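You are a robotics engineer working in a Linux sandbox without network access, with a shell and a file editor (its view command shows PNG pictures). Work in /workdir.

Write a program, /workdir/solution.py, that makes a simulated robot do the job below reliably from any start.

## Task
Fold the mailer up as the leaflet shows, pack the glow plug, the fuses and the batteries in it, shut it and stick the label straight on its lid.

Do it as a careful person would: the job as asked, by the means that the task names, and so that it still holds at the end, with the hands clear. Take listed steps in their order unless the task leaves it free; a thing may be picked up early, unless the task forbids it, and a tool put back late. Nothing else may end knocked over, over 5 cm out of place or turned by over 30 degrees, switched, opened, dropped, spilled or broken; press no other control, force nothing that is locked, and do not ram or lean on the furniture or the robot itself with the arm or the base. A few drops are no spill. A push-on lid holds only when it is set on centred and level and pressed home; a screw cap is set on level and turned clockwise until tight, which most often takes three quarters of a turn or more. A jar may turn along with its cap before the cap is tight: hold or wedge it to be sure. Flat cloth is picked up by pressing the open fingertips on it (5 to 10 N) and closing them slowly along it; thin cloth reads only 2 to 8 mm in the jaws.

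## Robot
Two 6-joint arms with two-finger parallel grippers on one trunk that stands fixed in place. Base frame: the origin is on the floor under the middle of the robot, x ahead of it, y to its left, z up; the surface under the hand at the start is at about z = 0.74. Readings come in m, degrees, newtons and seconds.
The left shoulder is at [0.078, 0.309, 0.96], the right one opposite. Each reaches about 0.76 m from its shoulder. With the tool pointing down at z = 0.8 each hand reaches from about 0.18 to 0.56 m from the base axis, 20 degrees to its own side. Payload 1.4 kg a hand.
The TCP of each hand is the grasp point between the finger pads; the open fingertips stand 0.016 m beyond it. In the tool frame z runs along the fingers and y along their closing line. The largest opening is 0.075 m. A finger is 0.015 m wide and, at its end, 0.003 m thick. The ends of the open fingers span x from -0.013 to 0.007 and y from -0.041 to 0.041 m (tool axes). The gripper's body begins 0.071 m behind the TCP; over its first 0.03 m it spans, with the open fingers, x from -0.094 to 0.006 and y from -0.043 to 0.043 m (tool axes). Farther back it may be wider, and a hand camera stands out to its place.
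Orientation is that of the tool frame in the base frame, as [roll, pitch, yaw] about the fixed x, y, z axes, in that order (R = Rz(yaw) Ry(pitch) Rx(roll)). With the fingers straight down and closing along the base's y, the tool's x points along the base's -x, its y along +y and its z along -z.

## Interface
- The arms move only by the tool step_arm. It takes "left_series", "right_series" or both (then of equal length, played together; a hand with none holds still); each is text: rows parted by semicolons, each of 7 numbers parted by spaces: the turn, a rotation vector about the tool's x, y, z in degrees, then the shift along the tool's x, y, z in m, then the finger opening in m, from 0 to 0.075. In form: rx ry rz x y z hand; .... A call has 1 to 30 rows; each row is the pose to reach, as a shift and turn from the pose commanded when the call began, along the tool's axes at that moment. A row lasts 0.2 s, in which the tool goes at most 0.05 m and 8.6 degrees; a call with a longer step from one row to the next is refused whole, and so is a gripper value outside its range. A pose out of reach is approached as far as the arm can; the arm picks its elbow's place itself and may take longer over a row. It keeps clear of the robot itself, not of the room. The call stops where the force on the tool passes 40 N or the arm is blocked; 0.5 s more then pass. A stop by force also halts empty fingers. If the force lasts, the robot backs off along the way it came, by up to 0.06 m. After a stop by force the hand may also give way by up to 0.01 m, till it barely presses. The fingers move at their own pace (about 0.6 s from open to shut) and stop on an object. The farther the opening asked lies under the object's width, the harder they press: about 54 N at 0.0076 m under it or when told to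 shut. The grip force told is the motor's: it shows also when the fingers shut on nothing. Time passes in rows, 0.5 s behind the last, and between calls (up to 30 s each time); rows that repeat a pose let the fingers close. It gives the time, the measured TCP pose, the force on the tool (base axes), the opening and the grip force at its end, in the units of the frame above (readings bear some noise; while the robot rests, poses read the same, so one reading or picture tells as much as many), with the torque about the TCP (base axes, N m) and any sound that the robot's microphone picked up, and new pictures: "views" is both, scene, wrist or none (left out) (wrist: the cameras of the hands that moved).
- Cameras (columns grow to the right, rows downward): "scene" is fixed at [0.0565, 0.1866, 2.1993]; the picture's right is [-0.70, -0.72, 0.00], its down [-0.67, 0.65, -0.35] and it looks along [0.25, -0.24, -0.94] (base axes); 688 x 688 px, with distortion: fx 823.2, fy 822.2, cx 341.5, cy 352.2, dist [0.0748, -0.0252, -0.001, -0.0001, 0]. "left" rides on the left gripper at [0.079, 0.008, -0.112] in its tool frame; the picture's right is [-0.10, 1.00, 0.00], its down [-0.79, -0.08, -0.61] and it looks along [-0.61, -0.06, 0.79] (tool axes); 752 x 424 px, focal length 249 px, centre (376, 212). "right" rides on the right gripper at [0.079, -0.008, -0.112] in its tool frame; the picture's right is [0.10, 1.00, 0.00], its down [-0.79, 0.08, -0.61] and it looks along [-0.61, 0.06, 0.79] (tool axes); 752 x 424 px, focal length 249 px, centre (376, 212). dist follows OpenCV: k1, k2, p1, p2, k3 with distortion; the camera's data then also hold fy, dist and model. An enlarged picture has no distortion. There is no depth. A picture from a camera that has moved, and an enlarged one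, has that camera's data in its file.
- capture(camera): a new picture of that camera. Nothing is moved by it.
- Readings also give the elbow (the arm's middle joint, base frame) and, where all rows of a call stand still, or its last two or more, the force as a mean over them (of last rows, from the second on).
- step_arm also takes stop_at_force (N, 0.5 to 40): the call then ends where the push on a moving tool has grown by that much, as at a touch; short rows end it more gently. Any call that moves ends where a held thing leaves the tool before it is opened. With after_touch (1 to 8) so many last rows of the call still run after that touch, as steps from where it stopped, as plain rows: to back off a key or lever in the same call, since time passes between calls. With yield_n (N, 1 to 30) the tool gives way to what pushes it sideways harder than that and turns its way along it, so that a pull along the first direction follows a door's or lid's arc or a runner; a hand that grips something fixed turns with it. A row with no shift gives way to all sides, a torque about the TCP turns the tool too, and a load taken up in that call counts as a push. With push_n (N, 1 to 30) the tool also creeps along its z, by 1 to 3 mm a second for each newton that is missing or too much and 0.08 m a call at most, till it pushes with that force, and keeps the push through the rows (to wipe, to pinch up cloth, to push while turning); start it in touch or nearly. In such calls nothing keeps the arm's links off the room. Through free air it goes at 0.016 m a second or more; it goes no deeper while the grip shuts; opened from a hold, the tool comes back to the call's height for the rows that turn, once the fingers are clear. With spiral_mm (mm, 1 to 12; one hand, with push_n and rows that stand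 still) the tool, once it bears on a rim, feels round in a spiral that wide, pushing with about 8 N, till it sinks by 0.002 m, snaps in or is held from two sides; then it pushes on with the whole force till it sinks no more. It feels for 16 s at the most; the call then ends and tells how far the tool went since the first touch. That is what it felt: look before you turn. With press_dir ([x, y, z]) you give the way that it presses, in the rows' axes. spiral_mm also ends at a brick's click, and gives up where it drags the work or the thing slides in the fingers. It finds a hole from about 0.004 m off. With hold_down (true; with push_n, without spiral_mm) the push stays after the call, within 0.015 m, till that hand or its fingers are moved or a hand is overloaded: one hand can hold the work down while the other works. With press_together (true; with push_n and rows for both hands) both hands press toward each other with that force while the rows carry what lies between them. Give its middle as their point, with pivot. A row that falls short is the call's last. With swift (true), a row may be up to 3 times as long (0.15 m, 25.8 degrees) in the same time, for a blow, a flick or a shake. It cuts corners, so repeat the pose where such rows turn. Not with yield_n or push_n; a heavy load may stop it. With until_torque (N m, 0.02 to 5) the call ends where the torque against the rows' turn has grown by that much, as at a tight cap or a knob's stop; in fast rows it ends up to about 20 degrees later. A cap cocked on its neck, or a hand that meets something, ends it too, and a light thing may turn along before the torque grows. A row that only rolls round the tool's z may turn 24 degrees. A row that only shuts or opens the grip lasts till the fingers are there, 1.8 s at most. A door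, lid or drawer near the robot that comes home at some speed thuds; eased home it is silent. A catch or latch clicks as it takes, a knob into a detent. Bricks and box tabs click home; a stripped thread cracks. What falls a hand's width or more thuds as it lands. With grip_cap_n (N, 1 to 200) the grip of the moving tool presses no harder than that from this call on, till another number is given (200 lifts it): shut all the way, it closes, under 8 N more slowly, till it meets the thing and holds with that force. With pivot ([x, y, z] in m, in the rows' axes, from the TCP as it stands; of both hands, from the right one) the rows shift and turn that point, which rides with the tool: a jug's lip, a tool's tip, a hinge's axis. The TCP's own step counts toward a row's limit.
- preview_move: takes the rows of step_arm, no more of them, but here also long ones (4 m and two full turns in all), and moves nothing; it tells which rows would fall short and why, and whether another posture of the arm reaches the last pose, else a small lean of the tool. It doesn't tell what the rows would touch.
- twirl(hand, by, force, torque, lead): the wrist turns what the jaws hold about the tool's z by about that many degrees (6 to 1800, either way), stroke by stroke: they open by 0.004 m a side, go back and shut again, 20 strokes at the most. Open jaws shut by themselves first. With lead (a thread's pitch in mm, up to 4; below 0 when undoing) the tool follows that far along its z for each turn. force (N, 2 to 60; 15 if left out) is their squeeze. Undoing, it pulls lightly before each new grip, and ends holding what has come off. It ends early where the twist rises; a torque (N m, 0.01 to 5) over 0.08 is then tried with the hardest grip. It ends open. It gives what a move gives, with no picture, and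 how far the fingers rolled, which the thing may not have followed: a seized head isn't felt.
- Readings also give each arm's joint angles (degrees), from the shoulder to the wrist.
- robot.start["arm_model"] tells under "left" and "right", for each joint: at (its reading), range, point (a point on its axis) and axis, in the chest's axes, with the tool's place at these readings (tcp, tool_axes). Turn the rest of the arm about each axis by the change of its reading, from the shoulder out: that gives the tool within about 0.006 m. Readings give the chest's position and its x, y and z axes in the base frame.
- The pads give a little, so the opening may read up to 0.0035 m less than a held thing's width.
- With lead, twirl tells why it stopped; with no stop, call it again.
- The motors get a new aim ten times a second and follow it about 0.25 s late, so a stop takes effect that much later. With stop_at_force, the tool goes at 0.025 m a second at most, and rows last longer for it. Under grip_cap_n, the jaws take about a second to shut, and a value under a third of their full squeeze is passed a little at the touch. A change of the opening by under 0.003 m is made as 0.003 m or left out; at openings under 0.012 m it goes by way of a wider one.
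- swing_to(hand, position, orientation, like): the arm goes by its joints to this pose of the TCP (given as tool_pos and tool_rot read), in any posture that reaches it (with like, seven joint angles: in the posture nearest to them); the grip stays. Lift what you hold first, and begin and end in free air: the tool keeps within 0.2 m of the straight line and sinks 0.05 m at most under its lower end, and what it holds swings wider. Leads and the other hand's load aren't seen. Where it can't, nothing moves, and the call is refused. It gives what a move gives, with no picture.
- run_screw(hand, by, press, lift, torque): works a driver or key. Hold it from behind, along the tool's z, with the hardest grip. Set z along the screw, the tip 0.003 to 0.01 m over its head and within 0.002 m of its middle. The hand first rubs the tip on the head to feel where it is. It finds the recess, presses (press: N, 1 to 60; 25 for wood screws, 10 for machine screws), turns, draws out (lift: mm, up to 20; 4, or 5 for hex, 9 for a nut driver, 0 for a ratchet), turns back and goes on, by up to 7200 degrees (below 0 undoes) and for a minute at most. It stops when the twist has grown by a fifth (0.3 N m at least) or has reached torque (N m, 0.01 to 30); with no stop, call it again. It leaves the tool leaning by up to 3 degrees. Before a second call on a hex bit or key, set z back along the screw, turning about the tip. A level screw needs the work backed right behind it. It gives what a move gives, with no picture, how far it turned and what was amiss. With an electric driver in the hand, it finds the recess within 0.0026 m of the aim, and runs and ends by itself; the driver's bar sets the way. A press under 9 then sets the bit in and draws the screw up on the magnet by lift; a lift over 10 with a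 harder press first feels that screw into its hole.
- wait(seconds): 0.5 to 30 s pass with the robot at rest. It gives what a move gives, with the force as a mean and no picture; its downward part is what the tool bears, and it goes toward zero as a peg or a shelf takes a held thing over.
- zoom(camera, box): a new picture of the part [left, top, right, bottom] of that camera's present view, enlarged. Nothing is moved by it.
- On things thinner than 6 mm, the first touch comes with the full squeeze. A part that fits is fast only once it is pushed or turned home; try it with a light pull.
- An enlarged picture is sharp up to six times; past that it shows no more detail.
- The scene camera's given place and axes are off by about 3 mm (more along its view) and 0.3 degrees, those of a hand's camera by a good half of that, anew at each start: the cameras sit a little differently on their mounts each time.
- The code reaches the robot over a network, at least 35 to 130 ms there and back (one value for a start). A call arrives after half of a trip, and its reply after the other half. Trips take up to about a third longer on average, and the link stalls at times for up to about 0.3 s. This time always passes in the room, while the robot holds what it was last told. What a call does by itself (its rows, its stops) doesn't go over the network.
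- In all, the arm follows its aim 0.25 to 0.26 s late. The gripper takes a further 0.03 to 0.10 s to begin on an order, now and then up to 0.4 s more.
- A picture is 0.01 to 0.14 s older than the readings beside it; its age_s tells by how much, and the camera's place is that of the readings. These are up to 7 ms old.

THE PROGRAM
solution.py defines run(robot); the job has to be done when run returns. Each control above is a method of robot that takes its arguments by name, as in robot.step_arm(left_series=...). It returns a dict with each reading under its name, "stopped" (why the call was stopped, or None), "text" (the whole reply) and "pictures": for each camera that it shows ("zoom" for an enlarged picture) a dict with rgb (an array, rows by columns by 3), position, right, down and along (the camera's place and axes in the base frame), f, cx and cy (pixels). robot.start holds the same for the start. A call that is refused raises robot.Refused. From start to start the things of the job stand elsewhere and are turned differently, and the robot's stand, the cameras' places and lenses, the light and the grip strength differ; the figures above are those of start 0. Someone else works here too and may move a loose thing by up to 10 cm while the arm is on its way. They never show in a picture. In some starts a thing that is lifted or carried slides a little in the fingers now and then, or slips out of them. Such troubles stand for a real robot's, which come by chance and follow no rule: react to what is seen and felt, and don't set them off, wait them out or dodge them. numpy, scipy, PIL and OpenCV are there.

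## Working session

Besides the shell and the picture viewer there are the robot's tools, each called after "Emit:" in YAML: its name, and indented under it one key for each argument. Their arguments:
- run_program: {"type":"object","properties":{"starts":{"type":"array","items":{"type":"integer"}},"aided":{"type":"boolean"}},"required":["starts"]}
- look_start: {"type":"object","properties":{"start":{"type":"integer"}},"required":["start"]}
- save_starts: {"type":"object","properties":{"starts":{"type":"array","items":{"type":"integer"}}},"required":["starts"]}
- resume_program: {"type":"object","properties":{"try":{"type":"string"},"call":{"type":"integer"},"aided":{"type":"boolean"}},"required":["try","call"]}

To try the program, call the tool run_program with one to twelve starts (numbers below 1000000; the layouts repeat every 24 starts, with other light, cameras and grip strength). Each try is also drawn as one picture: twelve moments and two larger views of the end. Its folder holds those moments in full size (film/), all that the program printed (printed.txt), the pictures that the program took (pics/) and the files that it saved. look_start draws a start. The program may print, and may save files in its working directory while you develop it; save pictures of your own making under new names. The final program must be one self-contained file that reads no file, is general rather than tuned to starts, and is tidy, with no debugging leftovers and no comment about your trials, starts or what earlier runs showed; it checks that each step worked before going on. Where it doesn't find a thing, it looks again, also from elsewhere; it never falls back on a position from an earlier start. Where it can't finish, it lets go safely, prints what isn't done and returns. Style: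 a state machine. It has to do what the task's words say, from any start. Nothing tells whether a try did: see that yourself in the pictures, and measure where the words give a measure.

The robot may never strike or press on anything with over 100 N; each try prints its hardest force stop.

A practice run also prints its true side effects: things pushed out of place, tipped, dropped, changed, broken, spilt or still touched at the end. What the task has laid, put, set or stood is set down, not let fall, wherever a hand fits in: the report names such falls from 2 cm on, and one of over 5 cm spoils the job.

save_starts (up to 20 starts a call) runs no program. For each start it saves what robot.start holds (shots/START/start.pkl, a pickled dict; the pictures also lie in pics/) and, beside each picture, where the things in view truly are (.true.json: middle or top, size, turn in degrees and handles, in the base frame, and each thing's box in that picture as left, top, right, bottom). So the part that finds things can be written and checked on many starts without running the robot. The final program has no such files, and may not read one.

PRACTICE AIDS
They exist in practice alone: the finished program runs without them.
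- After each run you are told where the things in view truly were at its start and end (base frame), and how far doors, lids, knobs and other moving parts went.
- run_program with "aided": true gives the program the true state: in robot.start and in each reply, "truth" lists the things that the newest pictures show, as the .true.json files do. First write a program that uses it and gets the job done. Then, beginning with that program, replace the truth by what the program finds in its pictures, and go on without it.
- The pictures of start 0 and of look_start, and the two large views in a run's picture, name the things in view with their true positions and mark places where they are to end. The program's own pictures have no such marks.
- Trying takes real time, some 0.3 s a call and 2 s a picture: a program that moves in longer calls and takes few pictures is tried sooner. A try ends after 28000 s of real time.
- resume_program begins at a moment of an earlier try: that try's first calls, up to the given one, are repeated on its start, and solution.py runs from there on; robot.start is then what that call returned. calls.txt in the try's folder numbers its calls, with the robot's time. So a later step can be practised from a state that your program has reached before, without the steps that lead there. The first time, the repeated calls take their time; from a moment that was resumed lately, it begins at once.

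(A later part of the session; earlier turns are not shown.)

Emit:
run_program:
  starts: [20,44,68,92,116,140,164]
  aided: true

```text
start 20: the program ran to its end; ended at 51 s after 27 calls; force stops 0; side effects: order mailer is still touched; picture: runs/015_start20/film.png
truly, at the start (base frame, m): mailer middle [0.43, 0.029, 0.741], turned 169.0 degrees; glow plug middle [0.342, 0.237, 0.749], turned 74.0 degrees; mailer inside top [0.43, 0.025, 0.743], turned 169.0 degrees; fuses middle [0.62, 0.158, 0.748], turned -116.0 degrees; batteries middle [0.474, 0.239, 0.748], turned -46.0 degrees; label middle [0.425, -0.518, 0.815], turned -54.0 degrees; mailer right front ear middle [0.333, 0.133, 0.741], turned to -0.0 degrees (shut 90.0, open 0.0); mailer front wall middle [0.446, 0.112, 0.741], turned to 0.0 degrees (shut 90.0, open 0.0); mailer right back ear middle [0.302, -0.032, 0.741], turned to 0.0 degrees (shut 90.0, open 0.0); mailer right lid wing middle [0.297, -0.119, 0.741], turned to 0.0 degrees (shut 90.0, open 0.0); mailer right outer wall middle [0.31, 0.052, 0.741], turned to -0.0 degrees (shut 90.0, open 0.0); mailer right wall top middle [0.278, 0.058, 0.741], turned to -0.0 degrees (shut 90.0, open 0.0); mailer right inner wall middle [0.247, 0.064, 0.741], turned to -0.0 degrees (shut 90.0, open 0.0); mailer lid middle [0.398, -0.138, 0.741], turned to -0.0 degrees (shut 90.0, open 0.0); mailer back wall middle [0.414, -0.056, 0.741], turned to -0.0 degrees (shut 90.0, open 0.0); mailer left front ear middle [0.559, 0.09, 0.741], turned to -0.0 degrees (shut 90.0, open 0.0)
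truly, at the end (base frame, m): mailer middle [0.43, 0.028, 0.741], turned 169.0 degrees; glow plug middle [0.342, 0.237, 0.749], turned 74.0 degrees; mailer inside top [0.43, 0.025, 0.743], turned 169.0 degrees; fuses middle [0.62, 0.158, 0.748], turned -116.0 degrees; batteries middle [0.474, 0.239, 0.748], turned -46.0 degrees; label middle [0.425, -0.518, 0.815], turned -54.0 degrees; mailer back wall middle [0.414, -0.056, 0.742], turned to 0.0 degrees (shut 90.0, open 0.0); mailer front wall middle [0.446, 0.112, 0.741], turned to -0.0 degrees (shut 90.0, open 0.0); mailer right front ear middle [0.333, 0.133, 0.742], turned to 0.0 degrees (shut 90.0, open 0.0); mailer right outer wall middle [0.31, 0.051, 0.742], turned to 0.0 degrees (shut 90.0, open 0.0); mailer right back ear middle [0.302, -0.033, 0.742], turned to 0.0 degrees (shut 90.0, open 0.0); mailer left back ear middle [0.527, -0.076, 0.742], turned to 0.0 degrees (shut 90.0, open 0.0); mailer left outer wall middle [0.551, 0.006, 0.742], turned to 0.0 degrees (shut 90.0, open 0.0); mailer lid middle [0.399, -0.138, 0.742], turned to -0.0 degrees (shut 90.0, open 0.0); mailer right wall top middle [0.278, 0.057, 0.742], turned to -0.0 degrees (shut 90.0, open 0.0); mailer left front ear middle [0.559, 0.09, 0.742], turned to 0.0 degrees (shut 90.0, open 0.0)
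truly, parts that move: mailer right front ear turns from 90 (shut) to 0 (open) degrees: -0 at the start, -0 to -0 on the way, 0 at the end; mailer front wall turns from 90 (shut) to 0 (open) degrees: 0 at the start, 0 to 11.7 on the way, -0 at the end; mailer right back ear turns from 90 (shut) to 0 (open) degrees: 0 at the start, 0 to 0 on the way, 0 at the end; mailer right lid wing turns from 90 (shut) to 0 (open) degrees: 0 at the start, 0 to 0 on the way, 0 at the end; mailer right outer wall turns from 90 (shut) to 0 (open) degrees: -0 at the start, -0 to -0 on the way, 0 at the end; mailer right wall top turns from 90 (shut) to 0 (open) degrees: -0 at the start, -0 to -0 on the way, -0 at the end; mailer right inner wall turns from 90 (shut) to 0 (open) degrees: -0 at the start, -0 to -0 on the way, -0 at the end; mailer lid turns from 90 (shut) to 0 (open) degrees: -0 at the start, -0 to -0 on the way, -0 at the end

start 44: the program ran to its end; ended at 49 s after 27 calls; force stops 0; side effects: order mailer is still touched; picture: runs/015_start44/film.png
truly, at the start (base frame, m): mailer middle [0.43, 0.029, 0.741], turned 169.0 degrees; glow plug middle [0.342, 0.237, 0.749], turned 74.0 degrees; mailer inside top [0.43, 0.025, 0.743], turned 169.0 degrees; fuses middle [0.62, 0.158, 0.748], turned -116.0 degrees; batteries middle [0.474, 0.239, 0.748], turned -46.0 degrees; label middle [0.425, -0.518, 0.815], turned -54.0 degrees; mailer right lid wing middle [0.297, -0.119, 0.741], turned to 0.0 degrees (shut 90.0, open 0.0); mailer right back ear middle [0.302, -0.032, 0.741], turned to 0.0 degrees (shut 90.0, open 0.0); mailer lid middle [0.398, -0.138, 0.741], turned to -0.0 degrees (shut 90.0, open 0.0); mailer back wall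 middle [0.414, -0.056, 0.741], turned to -0.0 degrees (shut 90.0, open 0.0); mailer tuck flap middle [0.383, -0.217, 0.741], turned to -0.0 degrees (shut 90.0, open 0.0); mailer right front ear middle [0.333, 0.133, 0.741], turned to -0.0 degrees (shut 90.0, open 0.0); mailer right outer wall middle [0.31, 0.052, 0.741], turned to -0.0 degrees (shut 90.0, open 0.0); mailer right wall top middle [0.278, 0.058, 0.741], turned to -0.0 degrees (shut 90.0, open 0.0); mailer right inner wall middle [0.247, 0.064, 0.741], turned to -0.0 degrees (shut 90.0, open 0.0); mailer left lid wing middle [0.5, -0.158, 0.741], turned to 0.0 degrees (shut 90.0, open 0.0)
truly, at the end (base frame, m): mailer middle [0.429, 0.023, 0.741], turned 171.0 degrees; glow plug middle [0.342, 0.237, 0.749], turned 74.0 degrees; mailer inside top [0.428, 0.019, 0.743], turned 171.0 degrees; fuses middle [0.62, 0.158, 0.748], turned -116.0 degrees; batteries middle [0.474, 0.239, 0.748], turned -46.0 degrees; label middle [0.425, -0.518, 0.815], turned -54.0 degrees; mailer back wall middle [0.416, -0.062, 0.742], turned to 0.0 degrees (shut 90.0, open 0.0); mailer front wall middle [0.442, 0.107, 0.742], turned to 0.0 degrees (shut 90.0, open 0.0); mailer right front ear middle [0.328, 0.124, 0.742], turned to 0.0 degrees (shut 90.0, open 0.0); mailer right back ear middle [0.303, -0.043, 0.742], turned to 0.0 degrees (shut 90.0, open 0.0); mailer right outer wall middle [0.308, 0.041, 0.742], turned to 0.0 degrees (shut 90.0, open 0.0); mailer left back ear middle [0.53, -0.077, 0.742], turned to 0.0 degrees (shut 90.0, open 0.0); mailer lid middle [0.404, -0.144, 0.742], turned to -0.0 degrees (shut 90.0, open 0.0); mailer left outer wall middle [0.55, 0.005, 0.742], turned to 0.0 degrees (shut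 90.0, open 0.0); mailer right wall top middle [0.276, 0.046, 0.742], turned to -0.0 degrees (shut 90.0, open 0.0); mailer left front ear middle [0.555, 0.089, 0.742], turned to 0.0 degrees (shut 90.0, open 0.0)
truly, parts that move: mailer right lid wing turns from 90 (shut) to 0 (open) degrees: 0 at the start, 0 to 0 on the way, 0 at the end; mailer right back ear turns from 90 (shut) to 0 (open) degrees: 0 at the start, 0 to 0 on the way, 0 at the end; mailer lid turns from 90 (shut) to 0 (open) degrees: -0 at the start, -0 to -0 on the way, -0 at the end; mailer back wall turns from 90 (shut) to 0 (open) degrees: -0 at the start, -0 to -0 on the way, 0 at the end; mailer tuck flap turns from 90 (shut) to 0 (open) degrees: -0 at the start, -0 to -0 on the way, -0 at the end; mailer right front ear turns from 90 (shut) to 0 (open) degrees: -0 at the start, -0 to -0 on the way, 0 at the end; mailer right outer wall turns from 90 (shut) to 0 (open) degrees: -0 at the start, -0 to -0 on the way, 0 at the end; mailer right wall top turns from 90 (shut) to 0 (open) degrees: -0 at the start, -0 to -0 on the way, -0 at the end

start 68: the program ran to its end; ended at 54 s after 27 calls; force stops 0; side effects: order mailer is still touched; picture: runs/015_start68/film.png
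truly, at the start (base frame, m): mailer middle [0.43, 0.029, 0.741], turned 169.0 degrees; glow plug middle [0.342, 0.237, 0.749], turned 74.0 degrees; mailer inside top [0.43, 0.025, 0.743], turned 169.0 degrees; fuses middle [0.62, 0.158, 0.748], turned -116.0 degrees; batteries middle [0.474, 0.239, 0.748], turned -46.0 degrees; label middle [0.425, -0.518, 0.815], turned -54.0 degrees; mailer right lid wing middle [0.297, -0.119, 0.741], turned to 0.0 degrees (shut 90.0, open 0.0); mailer right back ear middle [0.302, -0.032, 0.741], turned to 0.0 degrees (shut 90.0, open 0.0); mailer right wall top middle [0.278, 0.058, 0.741], turned to -0.0 degrees (shut 90.0, open 0.0); mailer right outer wall middle [0.31, 0.052, 0.741], turned to -0.0 degrees (shut 90.0, open 0.0); mailer right inner wall middle [0.247, 0.064, 0.741], turned to -0.0 degrees (shut 90.0, open 0.0); mailer lid middle [0.398, -0.138, 0.741], turned to -0.0 degrees (shut 90.0, open 0.0); mailer back wall middle [0.414, -0.056, 0.741], turned to -0.0 degrees (shut 90.0, open 0.0); mailer tuck flap middle [0.383, -0.217, 0.741], turned to -0.0 degrees (shut 90.0, open 0.0); mailer right front ear middle [0.333, 0.133, 0.741], turned to -0.0 degrees (shut 90.0, open 0.0); mailer left lid wing middle [0.5, -0.158, 0.741], turned to 0.0 degrees (shut 90.0, open 0.0)
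truly, at the end (base frame, m): mailer middle [0.43, 0.021, 0.741], turned 172.0 degrees; glow plug middle [0.342, 0.237, 0.749], turned 74.0 degrees; mailer inside top [0.429, 0.017, 0.743], turned 172.0 degrees; fuses middle [0.62, 0.158, 0.748], turned -116.0 degrees; batteries middle [0.474, 0.239, 0.748], turned -46.0 degrees; label middle [0.425, -0.518, 0.815], turned -54.0 degrees; mailer back wall middle [0.417, -0.064, 0.742], turned to 0.0 degrees (shut 90.0, open 0.0); mailer front wall middle [0.442, 0.105, 0.741], turned to -0.0 degrees (shut 90.0, open 0.0); mailer right front ear middle [0.328, 0.121, 0.742], turned to 0.0 degrees (shut 90.0, open 0.0); mailer right back ear middle [0.304, -0.045, 0.742], turned to 0.0 degrees (shut 90.0, open 0.0); mailer right outer wall middle [0.308, 0.039, 0.742], turned to 0.1 degrees (shut 90.0, open 0.0); mailer left back ear middle [0.531, -0.079, 0.742], turned to 0.0 degrees (shut 90.0, open 0.0); mailer left outer wall middle [0.551, 0.003, 0.742], turned to 0.1 degrees (shut 90.0, open 0.0); mailer lid middle [0.405, -0.147, 0.742], turned to -0.0 degrees (shut 90.0, open 0.0); mailer right wall top middle [0.276, 0.044, 0.742], turned to 0.0 degrees (shut 90.0, open 0.0); mailer left front ear middle [0.556, 0.087, 0.742], turned to 0.0 degrees (shut 90.0, open 0.0)
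truly, parts that move: mailer right lid wing turns from 90 (shut) to 0 (open) degrees: 0 at the start, 0 to 0 on the way, 0 at the end; mailer right back ear turns from 90 (shut) to 0 (open) degrees: 0 at the start, 0 to 0 on the way, 0 at the end; mailer right wall top turns from 90 (shut) to 0 (open) degrees: -0 at the start, -0 to -0 on the way, 0 at the end; mailer right outer wall turns from 90 (shut) to 0 (open) degrees: -0 at the start, -0 to 0.1 on the way, 0.1 at the end; mailer right inner wall turns from 90 (shut) to 0 (open) degrees: -0 at the start, -0 to -0 on the way, -0 at the end; mailer lid turns from 90 (shut) to 0 (open) degrees: -0 at the start, -0 to -0 on the way, -0 at the end; mailer back wall turns from 90 (shut) to 0 (open) degrees: -0 at the start, -0 to -0 on the way, 0 at the end; mailer tuck flap turns from 90 (shut) to 0 (open) degrees: -0 at the start, -0 to -0 on the way, -0 at the end

start 92: the program ran to its end; ended at 50 s after 27 calls; force stops 0; side effects: order mailer is still touched; picture: runs/015_start92/film.png
truly, at the start (base frame, m): mailer middle [0.43, 0.029, 0.741], turned 169.0 degrees; glow plug middle [0.342, 0.237, 0.749], turned 74.0 degrees; mailer inside top [0.43, 0.025, 0.743], turned 169.0 degrees; fuses middle [0.62, 0.158, 0.748], turned -116.0 degrees; batteries middle [0.474, 0.239, 0.748], turned -46.0 degrees; label middle [0.425, -0.517, 0.815], turned -54.0 degrees; mailer right lid wing middle [0.297, -0.119, 0.741], turned to 0.0 degrees (shut 90.0, open 0.0); mailer right back ear middle [0.302, -0.032, 0.741], turned to 0.0 degrees (shut 90.0, open 0.0); mailer lid middle [0.399, -0.138, 0.741], turned to -0.0 degrees (shut 90.0, open 0.0); mailer right front ear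 middle [0.333, 0.133, 0.741], turned to -0.0 degrees (shut 90.0, open 0.0); mailer back wall middle [0.414, -0.055, 0.741], turned to -0.0 degrees (shut 90.0, open 0.0); mailer front wall middle [0.446, 0.112, 0.741], turned to 0.0 degrees (shut 90.0, open 0.0); mailer tuck flap middle [0.383, -0.217, 0.741], turned to -0.0 degrees (shut 90.0, open 0.0); mailer right outer wall middle [0.31, 0.052, 0.741], turned to -0.0 degrees (shut 90.0, open 0.0); mailer right wall top middle [0.278, 0.058, 0.741], turned to -0.0 degrees (shut 90.0, open 0.0); mailer right inner wall middle [0.247, 0.064, 0.741], turned to -0.0 degrees (shut 90.0, open 0.0)
truly, at the end (base frame, m): mailer middle [0.43, 0.024, 0.741], turned 171.0 degrees; glow plug middle [0.342, 0.237, 0.749], turned 74.0 degrees; mailer inside top [0.429, 0.02, 0.743], turned 171.0 degrees; fuses middle [0.62, 0.158, 0.748], turned -116.0 degrees; batteries middle [0.474, 0.239, 0.748], turned -46.0 degrees; label middle [0.425, -0.517, 0.815], turned -54.0 degrees; mailer back wall middle [0.416, -0.06, 0.742], turned to 0.0 degrees (shut 90.0, open 0.0); mailer front wall middle [0.444, 0.108, 0.742], turned to 0.0 degrees (shut 90.0, open 0.0); mailer right front ear middle [0.33, 0.126, 0.742], turned to 0.0 degrees (shut 90.0, open 0.0); mailer right back ear middle [0.303, -0.04, 0.742], turned to 0.0 degrees (shut 90.0, open 0.0); mailer right outer wall middle [0.309, 0.044, 0.742], turned to 0.0 degrees (shut 90.0, open 0.0); mailer left back ear middle [0.529, -0.078, 0.742], turned to 0.0 degrees (shut 90.0, open 0.0); mailer left outer wall middle [0.551, 0.004, 0.742], turned to 0.0 degrees (shut 90.0, open 0.0); mailer lid middle [0.402, -0.143, 0.742], turned to -0.0 degrees (shut 90.0, open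 0.0); mailer right wall top middle [0.277, 0.05, 0.742], turned to 0.0 degrees (shut 90.0, open 0.0); mailer left front ear middle [0.557, 0.089, 0.742], turned to 0.0 degrees (shut 90.0, open 0.0)
truly, parts that move: mailer right lid wing turns from 90 (shut) to 0 (open) degrees: 0 at the start, 0 to 0 on the way, 0 at the end; mailer right back ear turns from 90 (shut) to 0 (open) degrees: 0 at the start, 0 to 0 on the way, 0 at the end; mailer lid turns from 90 (shut) to 0 (open) degrees: -0 at the start, -0 to -0 on the way, -0 at the end; mailer right front ear turns from 90 (shut) to 0 (open) degrees: -0 at the start, -0 to -0 on the way, 0 at the end; mailer back wall turns from 90 (shut) to 0 (open) degrees: -0 at the start, -0 to -0 on the way, 0 at the end; mailer front wall turns from 90 (shut) to 0 (open) degrees: 0 at the start, 0 to 5.5 on the way, 0 at the end; mailer tuck flap turns from 90 (shut) to 0 (open) degrees: -0 at the start, -0 to -0 on the way, -0 at the end; mailer right outer wall turns from 90 (shut) to 0 (open) degrees: -0 at the start, -0 to -0 on the way, 0 at the end

start 116: the program ran to its end; ended at 21 s after 13 calls; force stops 0; side effects: order mailer is still touched; picture: runs/015_start116/film.png
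truly, at the start (base frame, m): mailer middle [0.43, 0.029, 0.741], turned 169.0 degrees; glow plug middle [0.342, 0.237, 0.749], turned 74.0 degrees; mailer inside top [0.43, 0.025, 0.743], turned 169.0 degrees; fuses middle [0.62, 0.158, 0.748], turned -116.0 degrees; batteries middle [0.474, 0.239, 0.748], turned -46.0 degrees; label middle [0.425, -0.517, 0.815], turned -54.0 degrees; mailer right lid wing middle [0.297, -0.119, 0.741], turned to 0.0 degrees (shut 90.0, open 0.0); mailer right front ear middle [0.333, 0.133, 0.741], turned to -0.0 degrees (shut 90.0, open 0.0); mailer right back ear middle [0.302, -0.032, 0.741], turned to 0.0 degrees (shut 90.0, open 0.0); mailer lid middle [0.399, -0.138, 0.741], turned to -0.0 degrees (shut 90.0, open 0.0); mailer back wall middle [0.414, -0.055, 0.741], turned to -0.0 degrees (shut 90.0, open 0.0); mailer front wall middle [0.446, 0.112, 0.741], turned to 0.0 degrees (shut 90.0, open 0.0); mailer tuck flap middle [0.383, -0.217, 0.741], turned to -0.0 degrees (shut 90.0, open 0.0); mailer right outer wall middle [0.31, 0.052, 0.741], turned to -0.0 degrees (shut 90.0, open 0.0); mailer right wall top middle [0.278, 0.058, 0.741], turned to -0.0 degrees (shut 90.0, open 0.0); mailer right inner wall middle [0.247, 0.064, 0.741], turned to -0.0 degrees (shut 90.0, open 0.0)
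truly, at the end (base frame, m): mailer middle [0.43, 0.029, 0.741], turned 169.0 degrees; glow plug middle [0.342, 0.237, 0.749], turned 74.0 degrees; mailer inside top [0.43, 0.025, 0.743], turned 169.0 degrees; fuses middle [0.62, 0.158, 0.748], turned -116.0 degrees; batteries middle [0.474, 0.239, 0.748], turned -46.0 degrees; label middle [0.425, -0.517, 0.815], turned -54.0 degrees; mailer back wall middle [0.414, -0.055, 0.741], turned to -0.0 degrees (shut 90.0, open 0.0); mailer front wall middle [0.446, 0.112, 0.742], turned to 0.0 degrees (shut 90.0, open 0.0); mailer left outer wall middle [0.551, 0.006, 0.742], turned to 0.0 degrees (shut 90.0, open 0.0); mailer right outer wall middle [0.31, 0.052, 0.742], turned to 0.0 degrees (shut 90.0, open 0.0); mailer left back ear middle [0.527, -0.075, 0.742], turned to 0.0 degrees (shut 90.0, open 0.0); mailer right back ear middle [0.302, -0.032, 0.742], turned to 0.0 degrees (shut 90.0, open 0.0); mailer left front ear middle [0.559, 0.09, 0.742], turned to 0.0 degrees (shut 90.0, open 0.0); mailer right front ear middle [0.333, 0.133, 0.742], turned to 0.0 degrees (shut 90.0, open 0.0); mailer left wall top middle [0.582, 0.0, 0.742], turned to -0.0 degrees (shut 90.0, open 0.0); mailer right wall top middle [0.278, 0.058, 0.742], turned to -0.0 degrees (shut 90.0, open 0.0)
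truly, parts that move: mailer right lid wing turns from 90 (shut) to 0 (open) degrees: 0 at the start, 0 to 0 on the way, -0 at the end; mailer right front ear turns from 90 (shut) to 0 (open) degrees: -0 at the start, -0 to -0 on the way, 0 at the end; mailer right back ear turns from 90 (shut) to 0 (open) degrees: 0 at the start, 0 to 0 on the way, 0 at the end; mailer lid turns from 90 (shut) to 0 (open) degrees: -0 at the start, -0 to 8.8 on the way, 0.4 at the end; mailer back wall turns from 90 (shut) to 0 (open) degrees: -0 at the start, -0 to 8.4 on the way, -0 at the end; mailer front wall turns from 90 (shut) to 0 (open) degrees: 0 at the start, 0 to 0 on the way, 0 at the end; mailer tuck flap turns from 90 (shut) to 0 (open) degrees: -0 at the start, -0 to 2.5 on the way, 1.2 at the end; mailer right outer wall turns from 90 (shut) to 0 (open) degrees: -0 at the start, -0 to -0 on the way, 0 at the end

start 140: the program ran to its end; ended at 14 s after 7 calls; force stops 0; side effects: order mailer is still touched; picture: runs/015_start140/film.png
truly, at the start (base frame, m): mailer middle [0.43, 0.029, 0.741], turned 169.0 degrees; glow plug middle [0.342, 0.237, 0.749], turned 74.0 degrees; mailer inside top [0.43, 0.025, 0.743], turned 169.0 degrees; fuses middle [0.62, 0.158, 0.748], turned -116.0 degrees; batteries middle [0.474, 0.239, 0.748], turned -46.0 degrees; label middle [0.425, -0.518, 0.815], turned -54.0 degrees; mailer right back ear middle [0.302, -0.032, 0.741], turned to 0.0 degrees (shut 90.0, open 0.0); mailer right lid wing middle [0.297, -0.119, 0.741], turned to 0.0 degrees (shut 90.0, open 0.0); mailer right wall top middle [0.278, 0.058, 0.741], turned to -0.0 degrees (shut 90.0, open 0.0); mailer right outer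 wall middle [0.31, 0.052, 0.741], turned to -0.0 degrees (shut 90.0, open 0.0); mailer right inner wall middle [0.247, 0.064, 0.741], turned to -0.0 degrees (shut 90.0, open 0.0); mailer back wall middle [0.414, -0.056, 0.741], turned to -0.0 degrees (shut 90.0, open 0.0); mailer lid middle [0.398, -0.138, 0.741], turned to -0.0 degrees (shut 90.0, open 0.0); mailer tuck flap middle [0.383, -0.217, 0.741], turned to -0.0 degrees (shut 90.0, open 0.0); mailer right front ear middle [0.333, 0.133, 0.741], turned to -0.0 degrees (shut 90.0, open 0.0); mailer front wall middle [0.446, 0.112, 0.741], turned to 0.0 degrees (shut 90.0, open 0.0)
truly, at the end (base frame, m): mailer middle [0.424, 0.035, 0.741], turned 170.0 degrees; glow plug middle [0.342, 0.237, 0.749], turned 74.0 degrees; mailer inside top [0.423, 0.031, 0.743], turned 170.0 degrees; fuses middle [0.62, 0.158, 0.748], turned -116.0 degrees; batteries middle [0.474, 0.239, 0.748], turned -46.0 degrees; label middle [0.425, -0.518, 0.815], turned -54.0 degrees; mailer back wall middle [0.409, -0.049, 0.741], turned to -0.0 degrees (shut 90.0, open 0.0); mailer front wall middle [0.439, 0.119, 0.742], turned to 0.0 degrees (shut 90.0, open 0.0); mailer right outer wall middle [0.303, 0.057, 0.742], turned to 0.0 degrees (shut 90.0, open 0.0); mailer right back ear middle [0.296, -0.027, 0.742], turned to 0.0 degrees (shut 90.0, open 0.0); mailer right front ear middle [0.326, 0.139, 0.742], turned to 0.0 degrees (shut 90.0, open 0.0); mailer right wall top middle [0.271, 0.063, 0.742], turned to -0.0 degrees (shut 90.0, open 0.0); mailer left outer wall middle [0.544, 0.014, 0.741], turned to 0.0 degrees (shut 90.0, open 0.0); mailer right inner wall middle [0.24, 0.068, 0.742], turned to -0.0 degrees (shut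 90.0, open 0.0); mailer left back ear middle [0.522, -0.068, 0.742], turned to 0.0 degrees (shut 90.0, open 0.0); mailer left front ear middle [0.552, 0.098, 0.742], turned to 0.0 degrees (shut 90.0, open 0.0)
truly, parts that move: mailer right back ear turns from 90 (shut) to 0 (open) degrees: 0 at the start, 0 to 0 on the way, 0 at the end; mailer right lid wing turns from 90 (shut) to 0 (open) degrees: 0 at the start, 0 to 0 on the way, 0 at the end; mailer right wall top turns from 90 (shut) to 0 (open) degrees: -0 at the start, -0 to -0 on the way, -0 at the end; mailer right outer wall turns from 90 (shut) to 0 (open) degrees: -0 at the start, -0 to -0 on the way, 0 at the end; mailer right inner wall turns from 90 (shut) to 0 (open) degrees: -0 at the start, -0 to -0 on the way, -0 at the end; mailer back wall turns from 90 (shut) to 0 (open) degrees: -0 at the start, -0 to -0 on the way, -0 at the end; mailer lid turns from 90 (shut) to 0 (open) degrees: -0 at the start, -0 to -0 on the way, -0 at the end; mailer tuck flap turns from 90 (shut) to 0 (open) degrees: -0 at the start, -0 to -0 on the way, -0 at the end

start 164: the program ran to its end; ended at 11 s after 7 calls; force stops 0; side effects: order mailer is still touched; picture: runs/015_start164/film.png
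truly, at the start (base frame, m): mailer middle [0.43, 0.029, 0.741], turned 169.0 degrees; glow plug middle [0.342, 0.237, 0.749], turned 74.0 degrees; mailer inside top [0.43, 0.025, 0.743], turned 169.0 degrees; fuses middle [0.62, 0.158, 0.748], turned -116.0 degrees; batteries middle [0.474, 0.239, 0.748], turned -46.0 degrees; label middle [0.425, -0.518, 0.815], turned -54.0 degrees; mailer right front ear middle [0.333, 0.133, 0.741], turned to -0.0 degrees (shut 90.0, open 0.0); mailer front wall middle [0.446, 0.112, 0.741], turned to 0.0 degrees (shut 90.0, open 0.0); mailer right outer wall middle [0.31, 0.052, 0.741], turned to -0.0 degrees (shut 90.0, open 0.0); mailer right wall top middle [0.278, 0.058, 0.741], turned to -0.0 degrees (shut 90.0, open 0.0); mailer right inner wall middle [0.247, 0.064, 0.741], turned to -0.0 degrees (shut 90.0, open 0.0); mailer right lid wing middle [0.297, -0.119, 0.741], turned to 0.0 degrees (shut 90.0, open 0.0); mailer right back ear middle [0.302, -0.032, 0.741], turned to 0.0 degrees (shut 90.0, open 0.0); mailer left front ear middle [0.559, 0.09, 0.741], turned to -0.0 degrees (shut 90.0, open 0.0); mailer lid middle [0.398, -0.138, 0.741], turned to -0.0 degrees (shut 90.0, open 0.0); mailer back wall middle [0.414, -0.056, 0.741], turned to -0.0 degrees (shut 90.0, open 0.0)
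truly, at the end (base frame, m): mailer middle [0.425, 0.033, 0.741], turned 170.0 degrees; glow plug middle [0.342, 0.237, 0.749], turned 74.0 degrees; mailer inside top [0.424, 0.029, 0.743], turned 170.0 degrees; fuses middle [0.62, 0.158, 0.748], turned -116.0 degrees; batteries middle [0.474, 0.239, 0.748], turned -46.0 degrees; label middle [0.425, -0.518, 0.815], turned -54.0 degrees; mailer back wall middle [0.409, -0.051, 0.742], turned to 0.0 degrees (shut 90.0, open 0.0); mailer front wall middle [0.44, 0.117, 0.742], turned to 0.0 degrees (shut 90.0, open 0.0); mailer right outer wall middle [0.304, 0.055, 0.742], turned to 0.0 degrees (shut 90.0, open 0.0); mailer right back ear middle [0.297, -0.029, 0.742], turned to 0.0 degrees (shut 90.0, open 0.0); mailer right front ear middle [0.327, 0.136, 0.742], turned to 0.0 degrees (shut 90.0, open 0.0); mailer right wall top middle [0.273, 0.061, 0.742], turned to -0.0 degrees (shut 90.0, open 0.0); mailer left outer wall middle [0.545, 0.011, 0.742], turned to 0.0 degrees (shut 90.0, open 0.0); mailer right inner wall middle [0.241, 0.067, 0.742], turned to -0.0 degrees (shut 90.0, open 0.0); mailer left back ear middle [0.523, -0.071, 0.742], turned to 0.0 degrees (shut 90.0, open 0.0); mailer left front ear middle [0.553, 0.095, 0.742], turned to 0.0 degrees (shut 90.0, open 0.0)
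truly, parts that move: mailer right front ear turns from 90 (shut) to 0 (open) degrees: -0 at the start, -0 to -0 on the way, 0 at the end; mailer front wall turns from 90 (shut) to 0 (open) degrees: 0 at the start, 0 to 0 on the way, 0 at the end; mailer right outer wall turns from 90 (shut) to 0 (open) degrees: -0 at the start, -0 to -0 on the way, 0 at the end; mailer right wall top turns from 90 (shut) to 0 (open) degrees: -0 at the start, -0 to -0 on the way, -0 at the end; mailer right inner wall turns from 90 (shut) to 0 (open) degrees: -0 at the start, -0 to -0 on the way, -0 at the end; mailer right lid wing turns from 90 (shut) to 0 (open) degrees: 0 at the start, 0 to 0 on the way, 0 at the end; mailer right back ear turns from 90 (shut) to 0 (open) degrees: 0 at the start, 0 to 0 on the way, 0 at the end; mailer left front ear turns from 90 (shut) to 0 (open) degrees: -0 at the start, -0 to -0 on the way, 0 at the end
```

```bash
cd /workdir; for s in 20 44 68 92; do echo == $s; head -8 runs/015_start$s/log.txt; done; for s in 116 140 164; do echo == $s; cat runs/015_start$s/log.txt; done
```

```text
== 20
hold 7.5 [ 4.2 31.  -2.1] [ 0.9  0.9 18.2] [0.0] (array([0., 0.]), 169.0)
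down 9.0 [  39.1 -125.8   -0.2] [ 0.4 -0.6  5.4] [0.0] (array([0., 0.]), 169.0)
push 10.6 [ 3.800e+01 -1.088e+02  1.000e-01] [ 3.7 -5.1  4.4] [-0.0] (array([0., 0.]), 169.0)
3 12.1 [  37.6 -107.5    4.2] [ 1.6 -5.6 -1.9] [2.5] (array([0., 0.]), 169.0)
8 13.2 [  37.8 -107.4    4.8] [ 0.  -6.9 -3.4] [2.7] (array([0., 0.]), 169.0)
16 14.4 [  38.1 -106.8    9.4] [-0.8 -7.2 -4.7] [7.0] (array([0., 0.]), 169.0)
26 15.8 [  38.2 -105.9   14.2] [-1.  -7.2 -4.8] [11.7] (array([0., 0.]), 169.0)
36 17.3 [ 37.  -75.3  28.9] [-0.   0.7 -1.7] [-0.0] (array([-0.,  1.]), 169.0)
== 44
hold 7.0 [ 4.8 32.3 -2. ] [ 0.8  1.  17.4] [0.0] (array([0., 0.]), 169.0)
down 8.4 [  36.5 -129.    -0.3] [-0.2  0.4  3.1] [0.0] (array([0., 0.]), 169.0)
push 10.0 [  36.  -107.6    0.2] [ 2.8 -8.7  2.6] [-0.0] (array([0., 0.]), 169.0)
3 11.4 [  35.7 -105.9    4.1] [ 1.3 -9.7 -1. ] [2.0] (array([-0.,  1.]), 169.0)
8 12.4 [  35.8 -105.8    5.2] [  0.5 -10.3  -2.7] [3.2] (array([-0.,  1.]), 169.0)
16 13.6 [  36.6 -104.4    8.8] [-1.2 -8.7 -3.1] [6.4] (array([-0.,  1.]), 170.0)
26 15.0 [ 39.7 -99.   12.6] [ 0.7 -8.1 -4.4] [9.9] (array([-0.,  6.]), 171.0)
36 16.4 [ 40.2 -97.7  16.1] [-0.6 -9.5 -3.7] [13.5] (array([-0.,  6.]), 171.0)
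== 68
hold 9.3 [ 4.4 32.3 -2.2] [ 0.1  1.2 18.8] [0.0] (array([0., 0.]), 169.0)
down 10.8 [  38.5 -124.7   -0.6] [ 1.6 -0.9  5.8] [0.0] (array([0., 0.]), 169.0)
push 12.7 [  38.6 -106.2    0.4] [  5.1 -12.5   2.3] [-0.0] (array([0., 0.]), 169.0)
3 14.4 [ 40.5 -97.1   4.5] [  2.8 -12.1  -0.5] [2.6] (array([-1.,  7.]), 171.0)
8 15.4 [ 40.4 -97.    5.6] [  1.4 -11.4  -1.8] [2.9] (array([-1.,  7.]), 171.0)
16 16.7 [ 40.3 -96.5   8.1] [  0.4 -12.   -3.3] [5.3] (array([-1.,  7.]), 171.0)
26 18.1 [ 40.8 -95.9  10.8] [ -0.  -11.8  -2.5] [8.0] (array([-2.,  8.]), 171.0)
36 19.6 [ 41.5 -94.9  13.8] [  0.8 -12.2  -3.6] [11.2] (array([-2.,  8.]), 171.0)
== 92
hold 6.7 [ 4.2 31.8 -2.3] [ 0.3  1.6 18.8] [0.0] (array([0., 0.]), 169.0)
down 8.1 [  37.3 -125.7   -1.1] [-0.8 -0.3  4.2] [0.0] (array([0., 0.]), 169.0)
push 9.7 [  37.6 -107.4   -0.8] [ 4.5 -9.4  2.3] [-0.0] (array([0., 0.]), 169.0)
3 11.1 [  37.6 -106.2    2.5] [  4.8 -10.6   0.5] [3.1] (array([0., 0.]), 169.0)
8 12.1 [  37.4 -105.8    5.9] [  1.  -10.5  -1.7] [5.5] (array([0., 0.]), 169.0)
16 13.4 [ 38.  -80.7  12.8] [-0.7 -0.7 -1.9] [0.0] (array([-1.,  5.]), 171.0)
26 14.8 [ 31.3 -50.8  21. ] [ 4.2 -1.1  0.4] [0.0] (array([-1.,  5.]), 171.0)
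36 16.2 [ 30.3 -47.2  25. ] [ 3.7 -1.9  0.2] [0.0] (array([-1.,  5.]), 171.0)
== 116
hold 7.2 [ 2.4 13.6  2.5] [-1.7 -0.  18.5] [0.0, 0.0, -0.0] (array([0., 0.]), 169.0)
down 8.6 [  2.1 291.1  -0.9] [-0.  -0.9  2.8] [0.0, -0.0, -0.0] (array([0., 0.]), 169.0)
push 10.2 [  2.7 276.8  -1. ] [2.5 6.3 3. ] [0.0, 0.0, -0.0] (array([0., 0.]), 169.0)
2 11.1 [  2.1 276.4   7. ] [ 1.4  5.1 -1.5] [1.0, 1.3, -0.0] (array([0., 0.]), 169.0)
5 12.1 [  2.3 275.5  18.2] [ 0.   6.1 -1.9] [2.6, 3.0, 0.3] (array([0., 0.]), 169.0)
10 13.5 [  2.2 273.5  35.7] [-0.3  4.8 -1.9] [5.1, 5.5, 1.2] (array([0., 0.]), 169.0)
16 14.9 [  2.3 267.9  58.4] [-0.1  5.2 -1.8] [8.4, 8.8, 2.5] (array([0., 0.]), 169.0)
24 16.7 [ -3.5 244.4  86.8] [-0.2 -0.1 -1.8] [-0.0, 0.4, 1.2] (array([0., 0.]), 169.0)
32 18.5 [ -4.8 229.3 113.2] [-0.2  0.4 -2.2] [-0.0, 0.4, 1.2] (array([0., 0.]), 169.0)
40 20.2 [ -3.9 210.4 137.9] [ 1.   1.5 -2.2] [-0.0, 1.2] (array([0., 0.]), 169.0)
off 21.4 [ -5.7 287.3 143.1] [-3.4 -1.1  0.2] [-0.0] (array([0., 0.]), 169.0)
== 140
hold 6.6 [0.9 2.3 3.9] [-0.9  0.3  9.4] [0.0] (array([0., 0.]), 169.0)
10 8.0 [4.7 0.7 5.3] [-4.2  2.8  5.9] [0.0] (array([0., 0.]), 169.0)
[-179.7, -1.3, 178.0] [-0.21, -0.01, -0.11]
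20 9.1 [9.8 2.3 5.9] [-2.2  2.5  6.5] [0.0] (array([0., 0.]), 169.0)
[179.9, -2.1, -173.1] [-0.23, -0.07, -0.14]
40 10.9 [19.3  8.   7. ] [-1.5  3.8  8.1] [0.0, -0.0] (array([-1., -0.]), 169.0)
[178.6, -3.6, -153.7] [-0.22, -0.07, -0.16]
0.03 12.3 [23.1 10.6  5.6] [-4.5  3.   4.8] [0.0] (array([-2., -0.]), 169.0)
0.06 13.6 [40.4  3.2  5.7] [-5.1  1.1  4.9] [-0.0] (array([ 7., -5.]), 170.0)
== 164
hold 4.4 [1.9 1.6 2.1] [ 0.8 -1.5 14.3] [0.0] (array([0., 0.]), 169.0)
10 5.6 [ 5.2 -0.5  3.2] [-3.  -0.7 12.2] [0.0] (array([0., 0.]), 169.0)
[-179.3, -1.4, 177.6] [-0.44, -0.02, -0.13]
20 6.8 [11.   1.4  3.8] [-1.8 -0.2 12.9] [0.0] (array([0., 0.]), 169.0)
[-179.8, -2.7, -172.9] [-0.47, -0.13, -0.11]
40 8.6 [21.2  7.1  5.3] [-0.8  2.2 13.2] [0.0] (array([0., 0.]), 169.0)
[179.0, -4.4, -153.7] [-0.36, -0.2, -0.18]
0.03 10.0 [26.5 11.   3.8] [-3.6 -0.2 10.2] [0.0] (array([0., 0.]), 169.0)
0.06 11.3 [35.5  7.6  5.5] [-6.6  2.2 10.8] [0.0] (array([ 6., -3.]), 170.0)
```

```bash
cd /workdir && ls runs/015_start20/pics | head -30; python3 - <<'E'
import cv2,glob
import numpy as np
fs=sorted(glob.glob('runs/015_start20/pics/*left.png'))[:3]+sorted(glob.glob('runs/015_start116/pics/*right.png'))[1:2]
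print(fs)
I=[cv2.imread(f) for f in fs]
cv2.imwrite('dev/a.png',np.vstack([np.hstack(I[:2]),np.hstack(I[2:4])]))
E
cat $(ls runs/015_start20/pics/*left.json | head -2 | tail -1)
```

```text
000_left.json
000_left.png
000_right.json
000_right.png
000_scene.json
000_scene.png
002_left.json
002_left.png
006_left.json
006_left.png
016_left.json
016_left.png
035_left.json
035_left.png
['runs/015_start20/pics/000_left.png', 'runs/015_start20/pics/002_left.png', 'runs/015_start20/pics/006_left.png', 'runs/015_start116/pics/006_right.png']
{"position": [0.3406, 0.1944, 0.8806], "right": [0.2885, 0.9539, -0.0831], "down": [0.7775, -0.1828, 0.6018], "along": [0.559, -0.2381, -0.7943], "f": 249.2, "cx": 376.0, "cy": 212.0, "age_s": 0.025}
```

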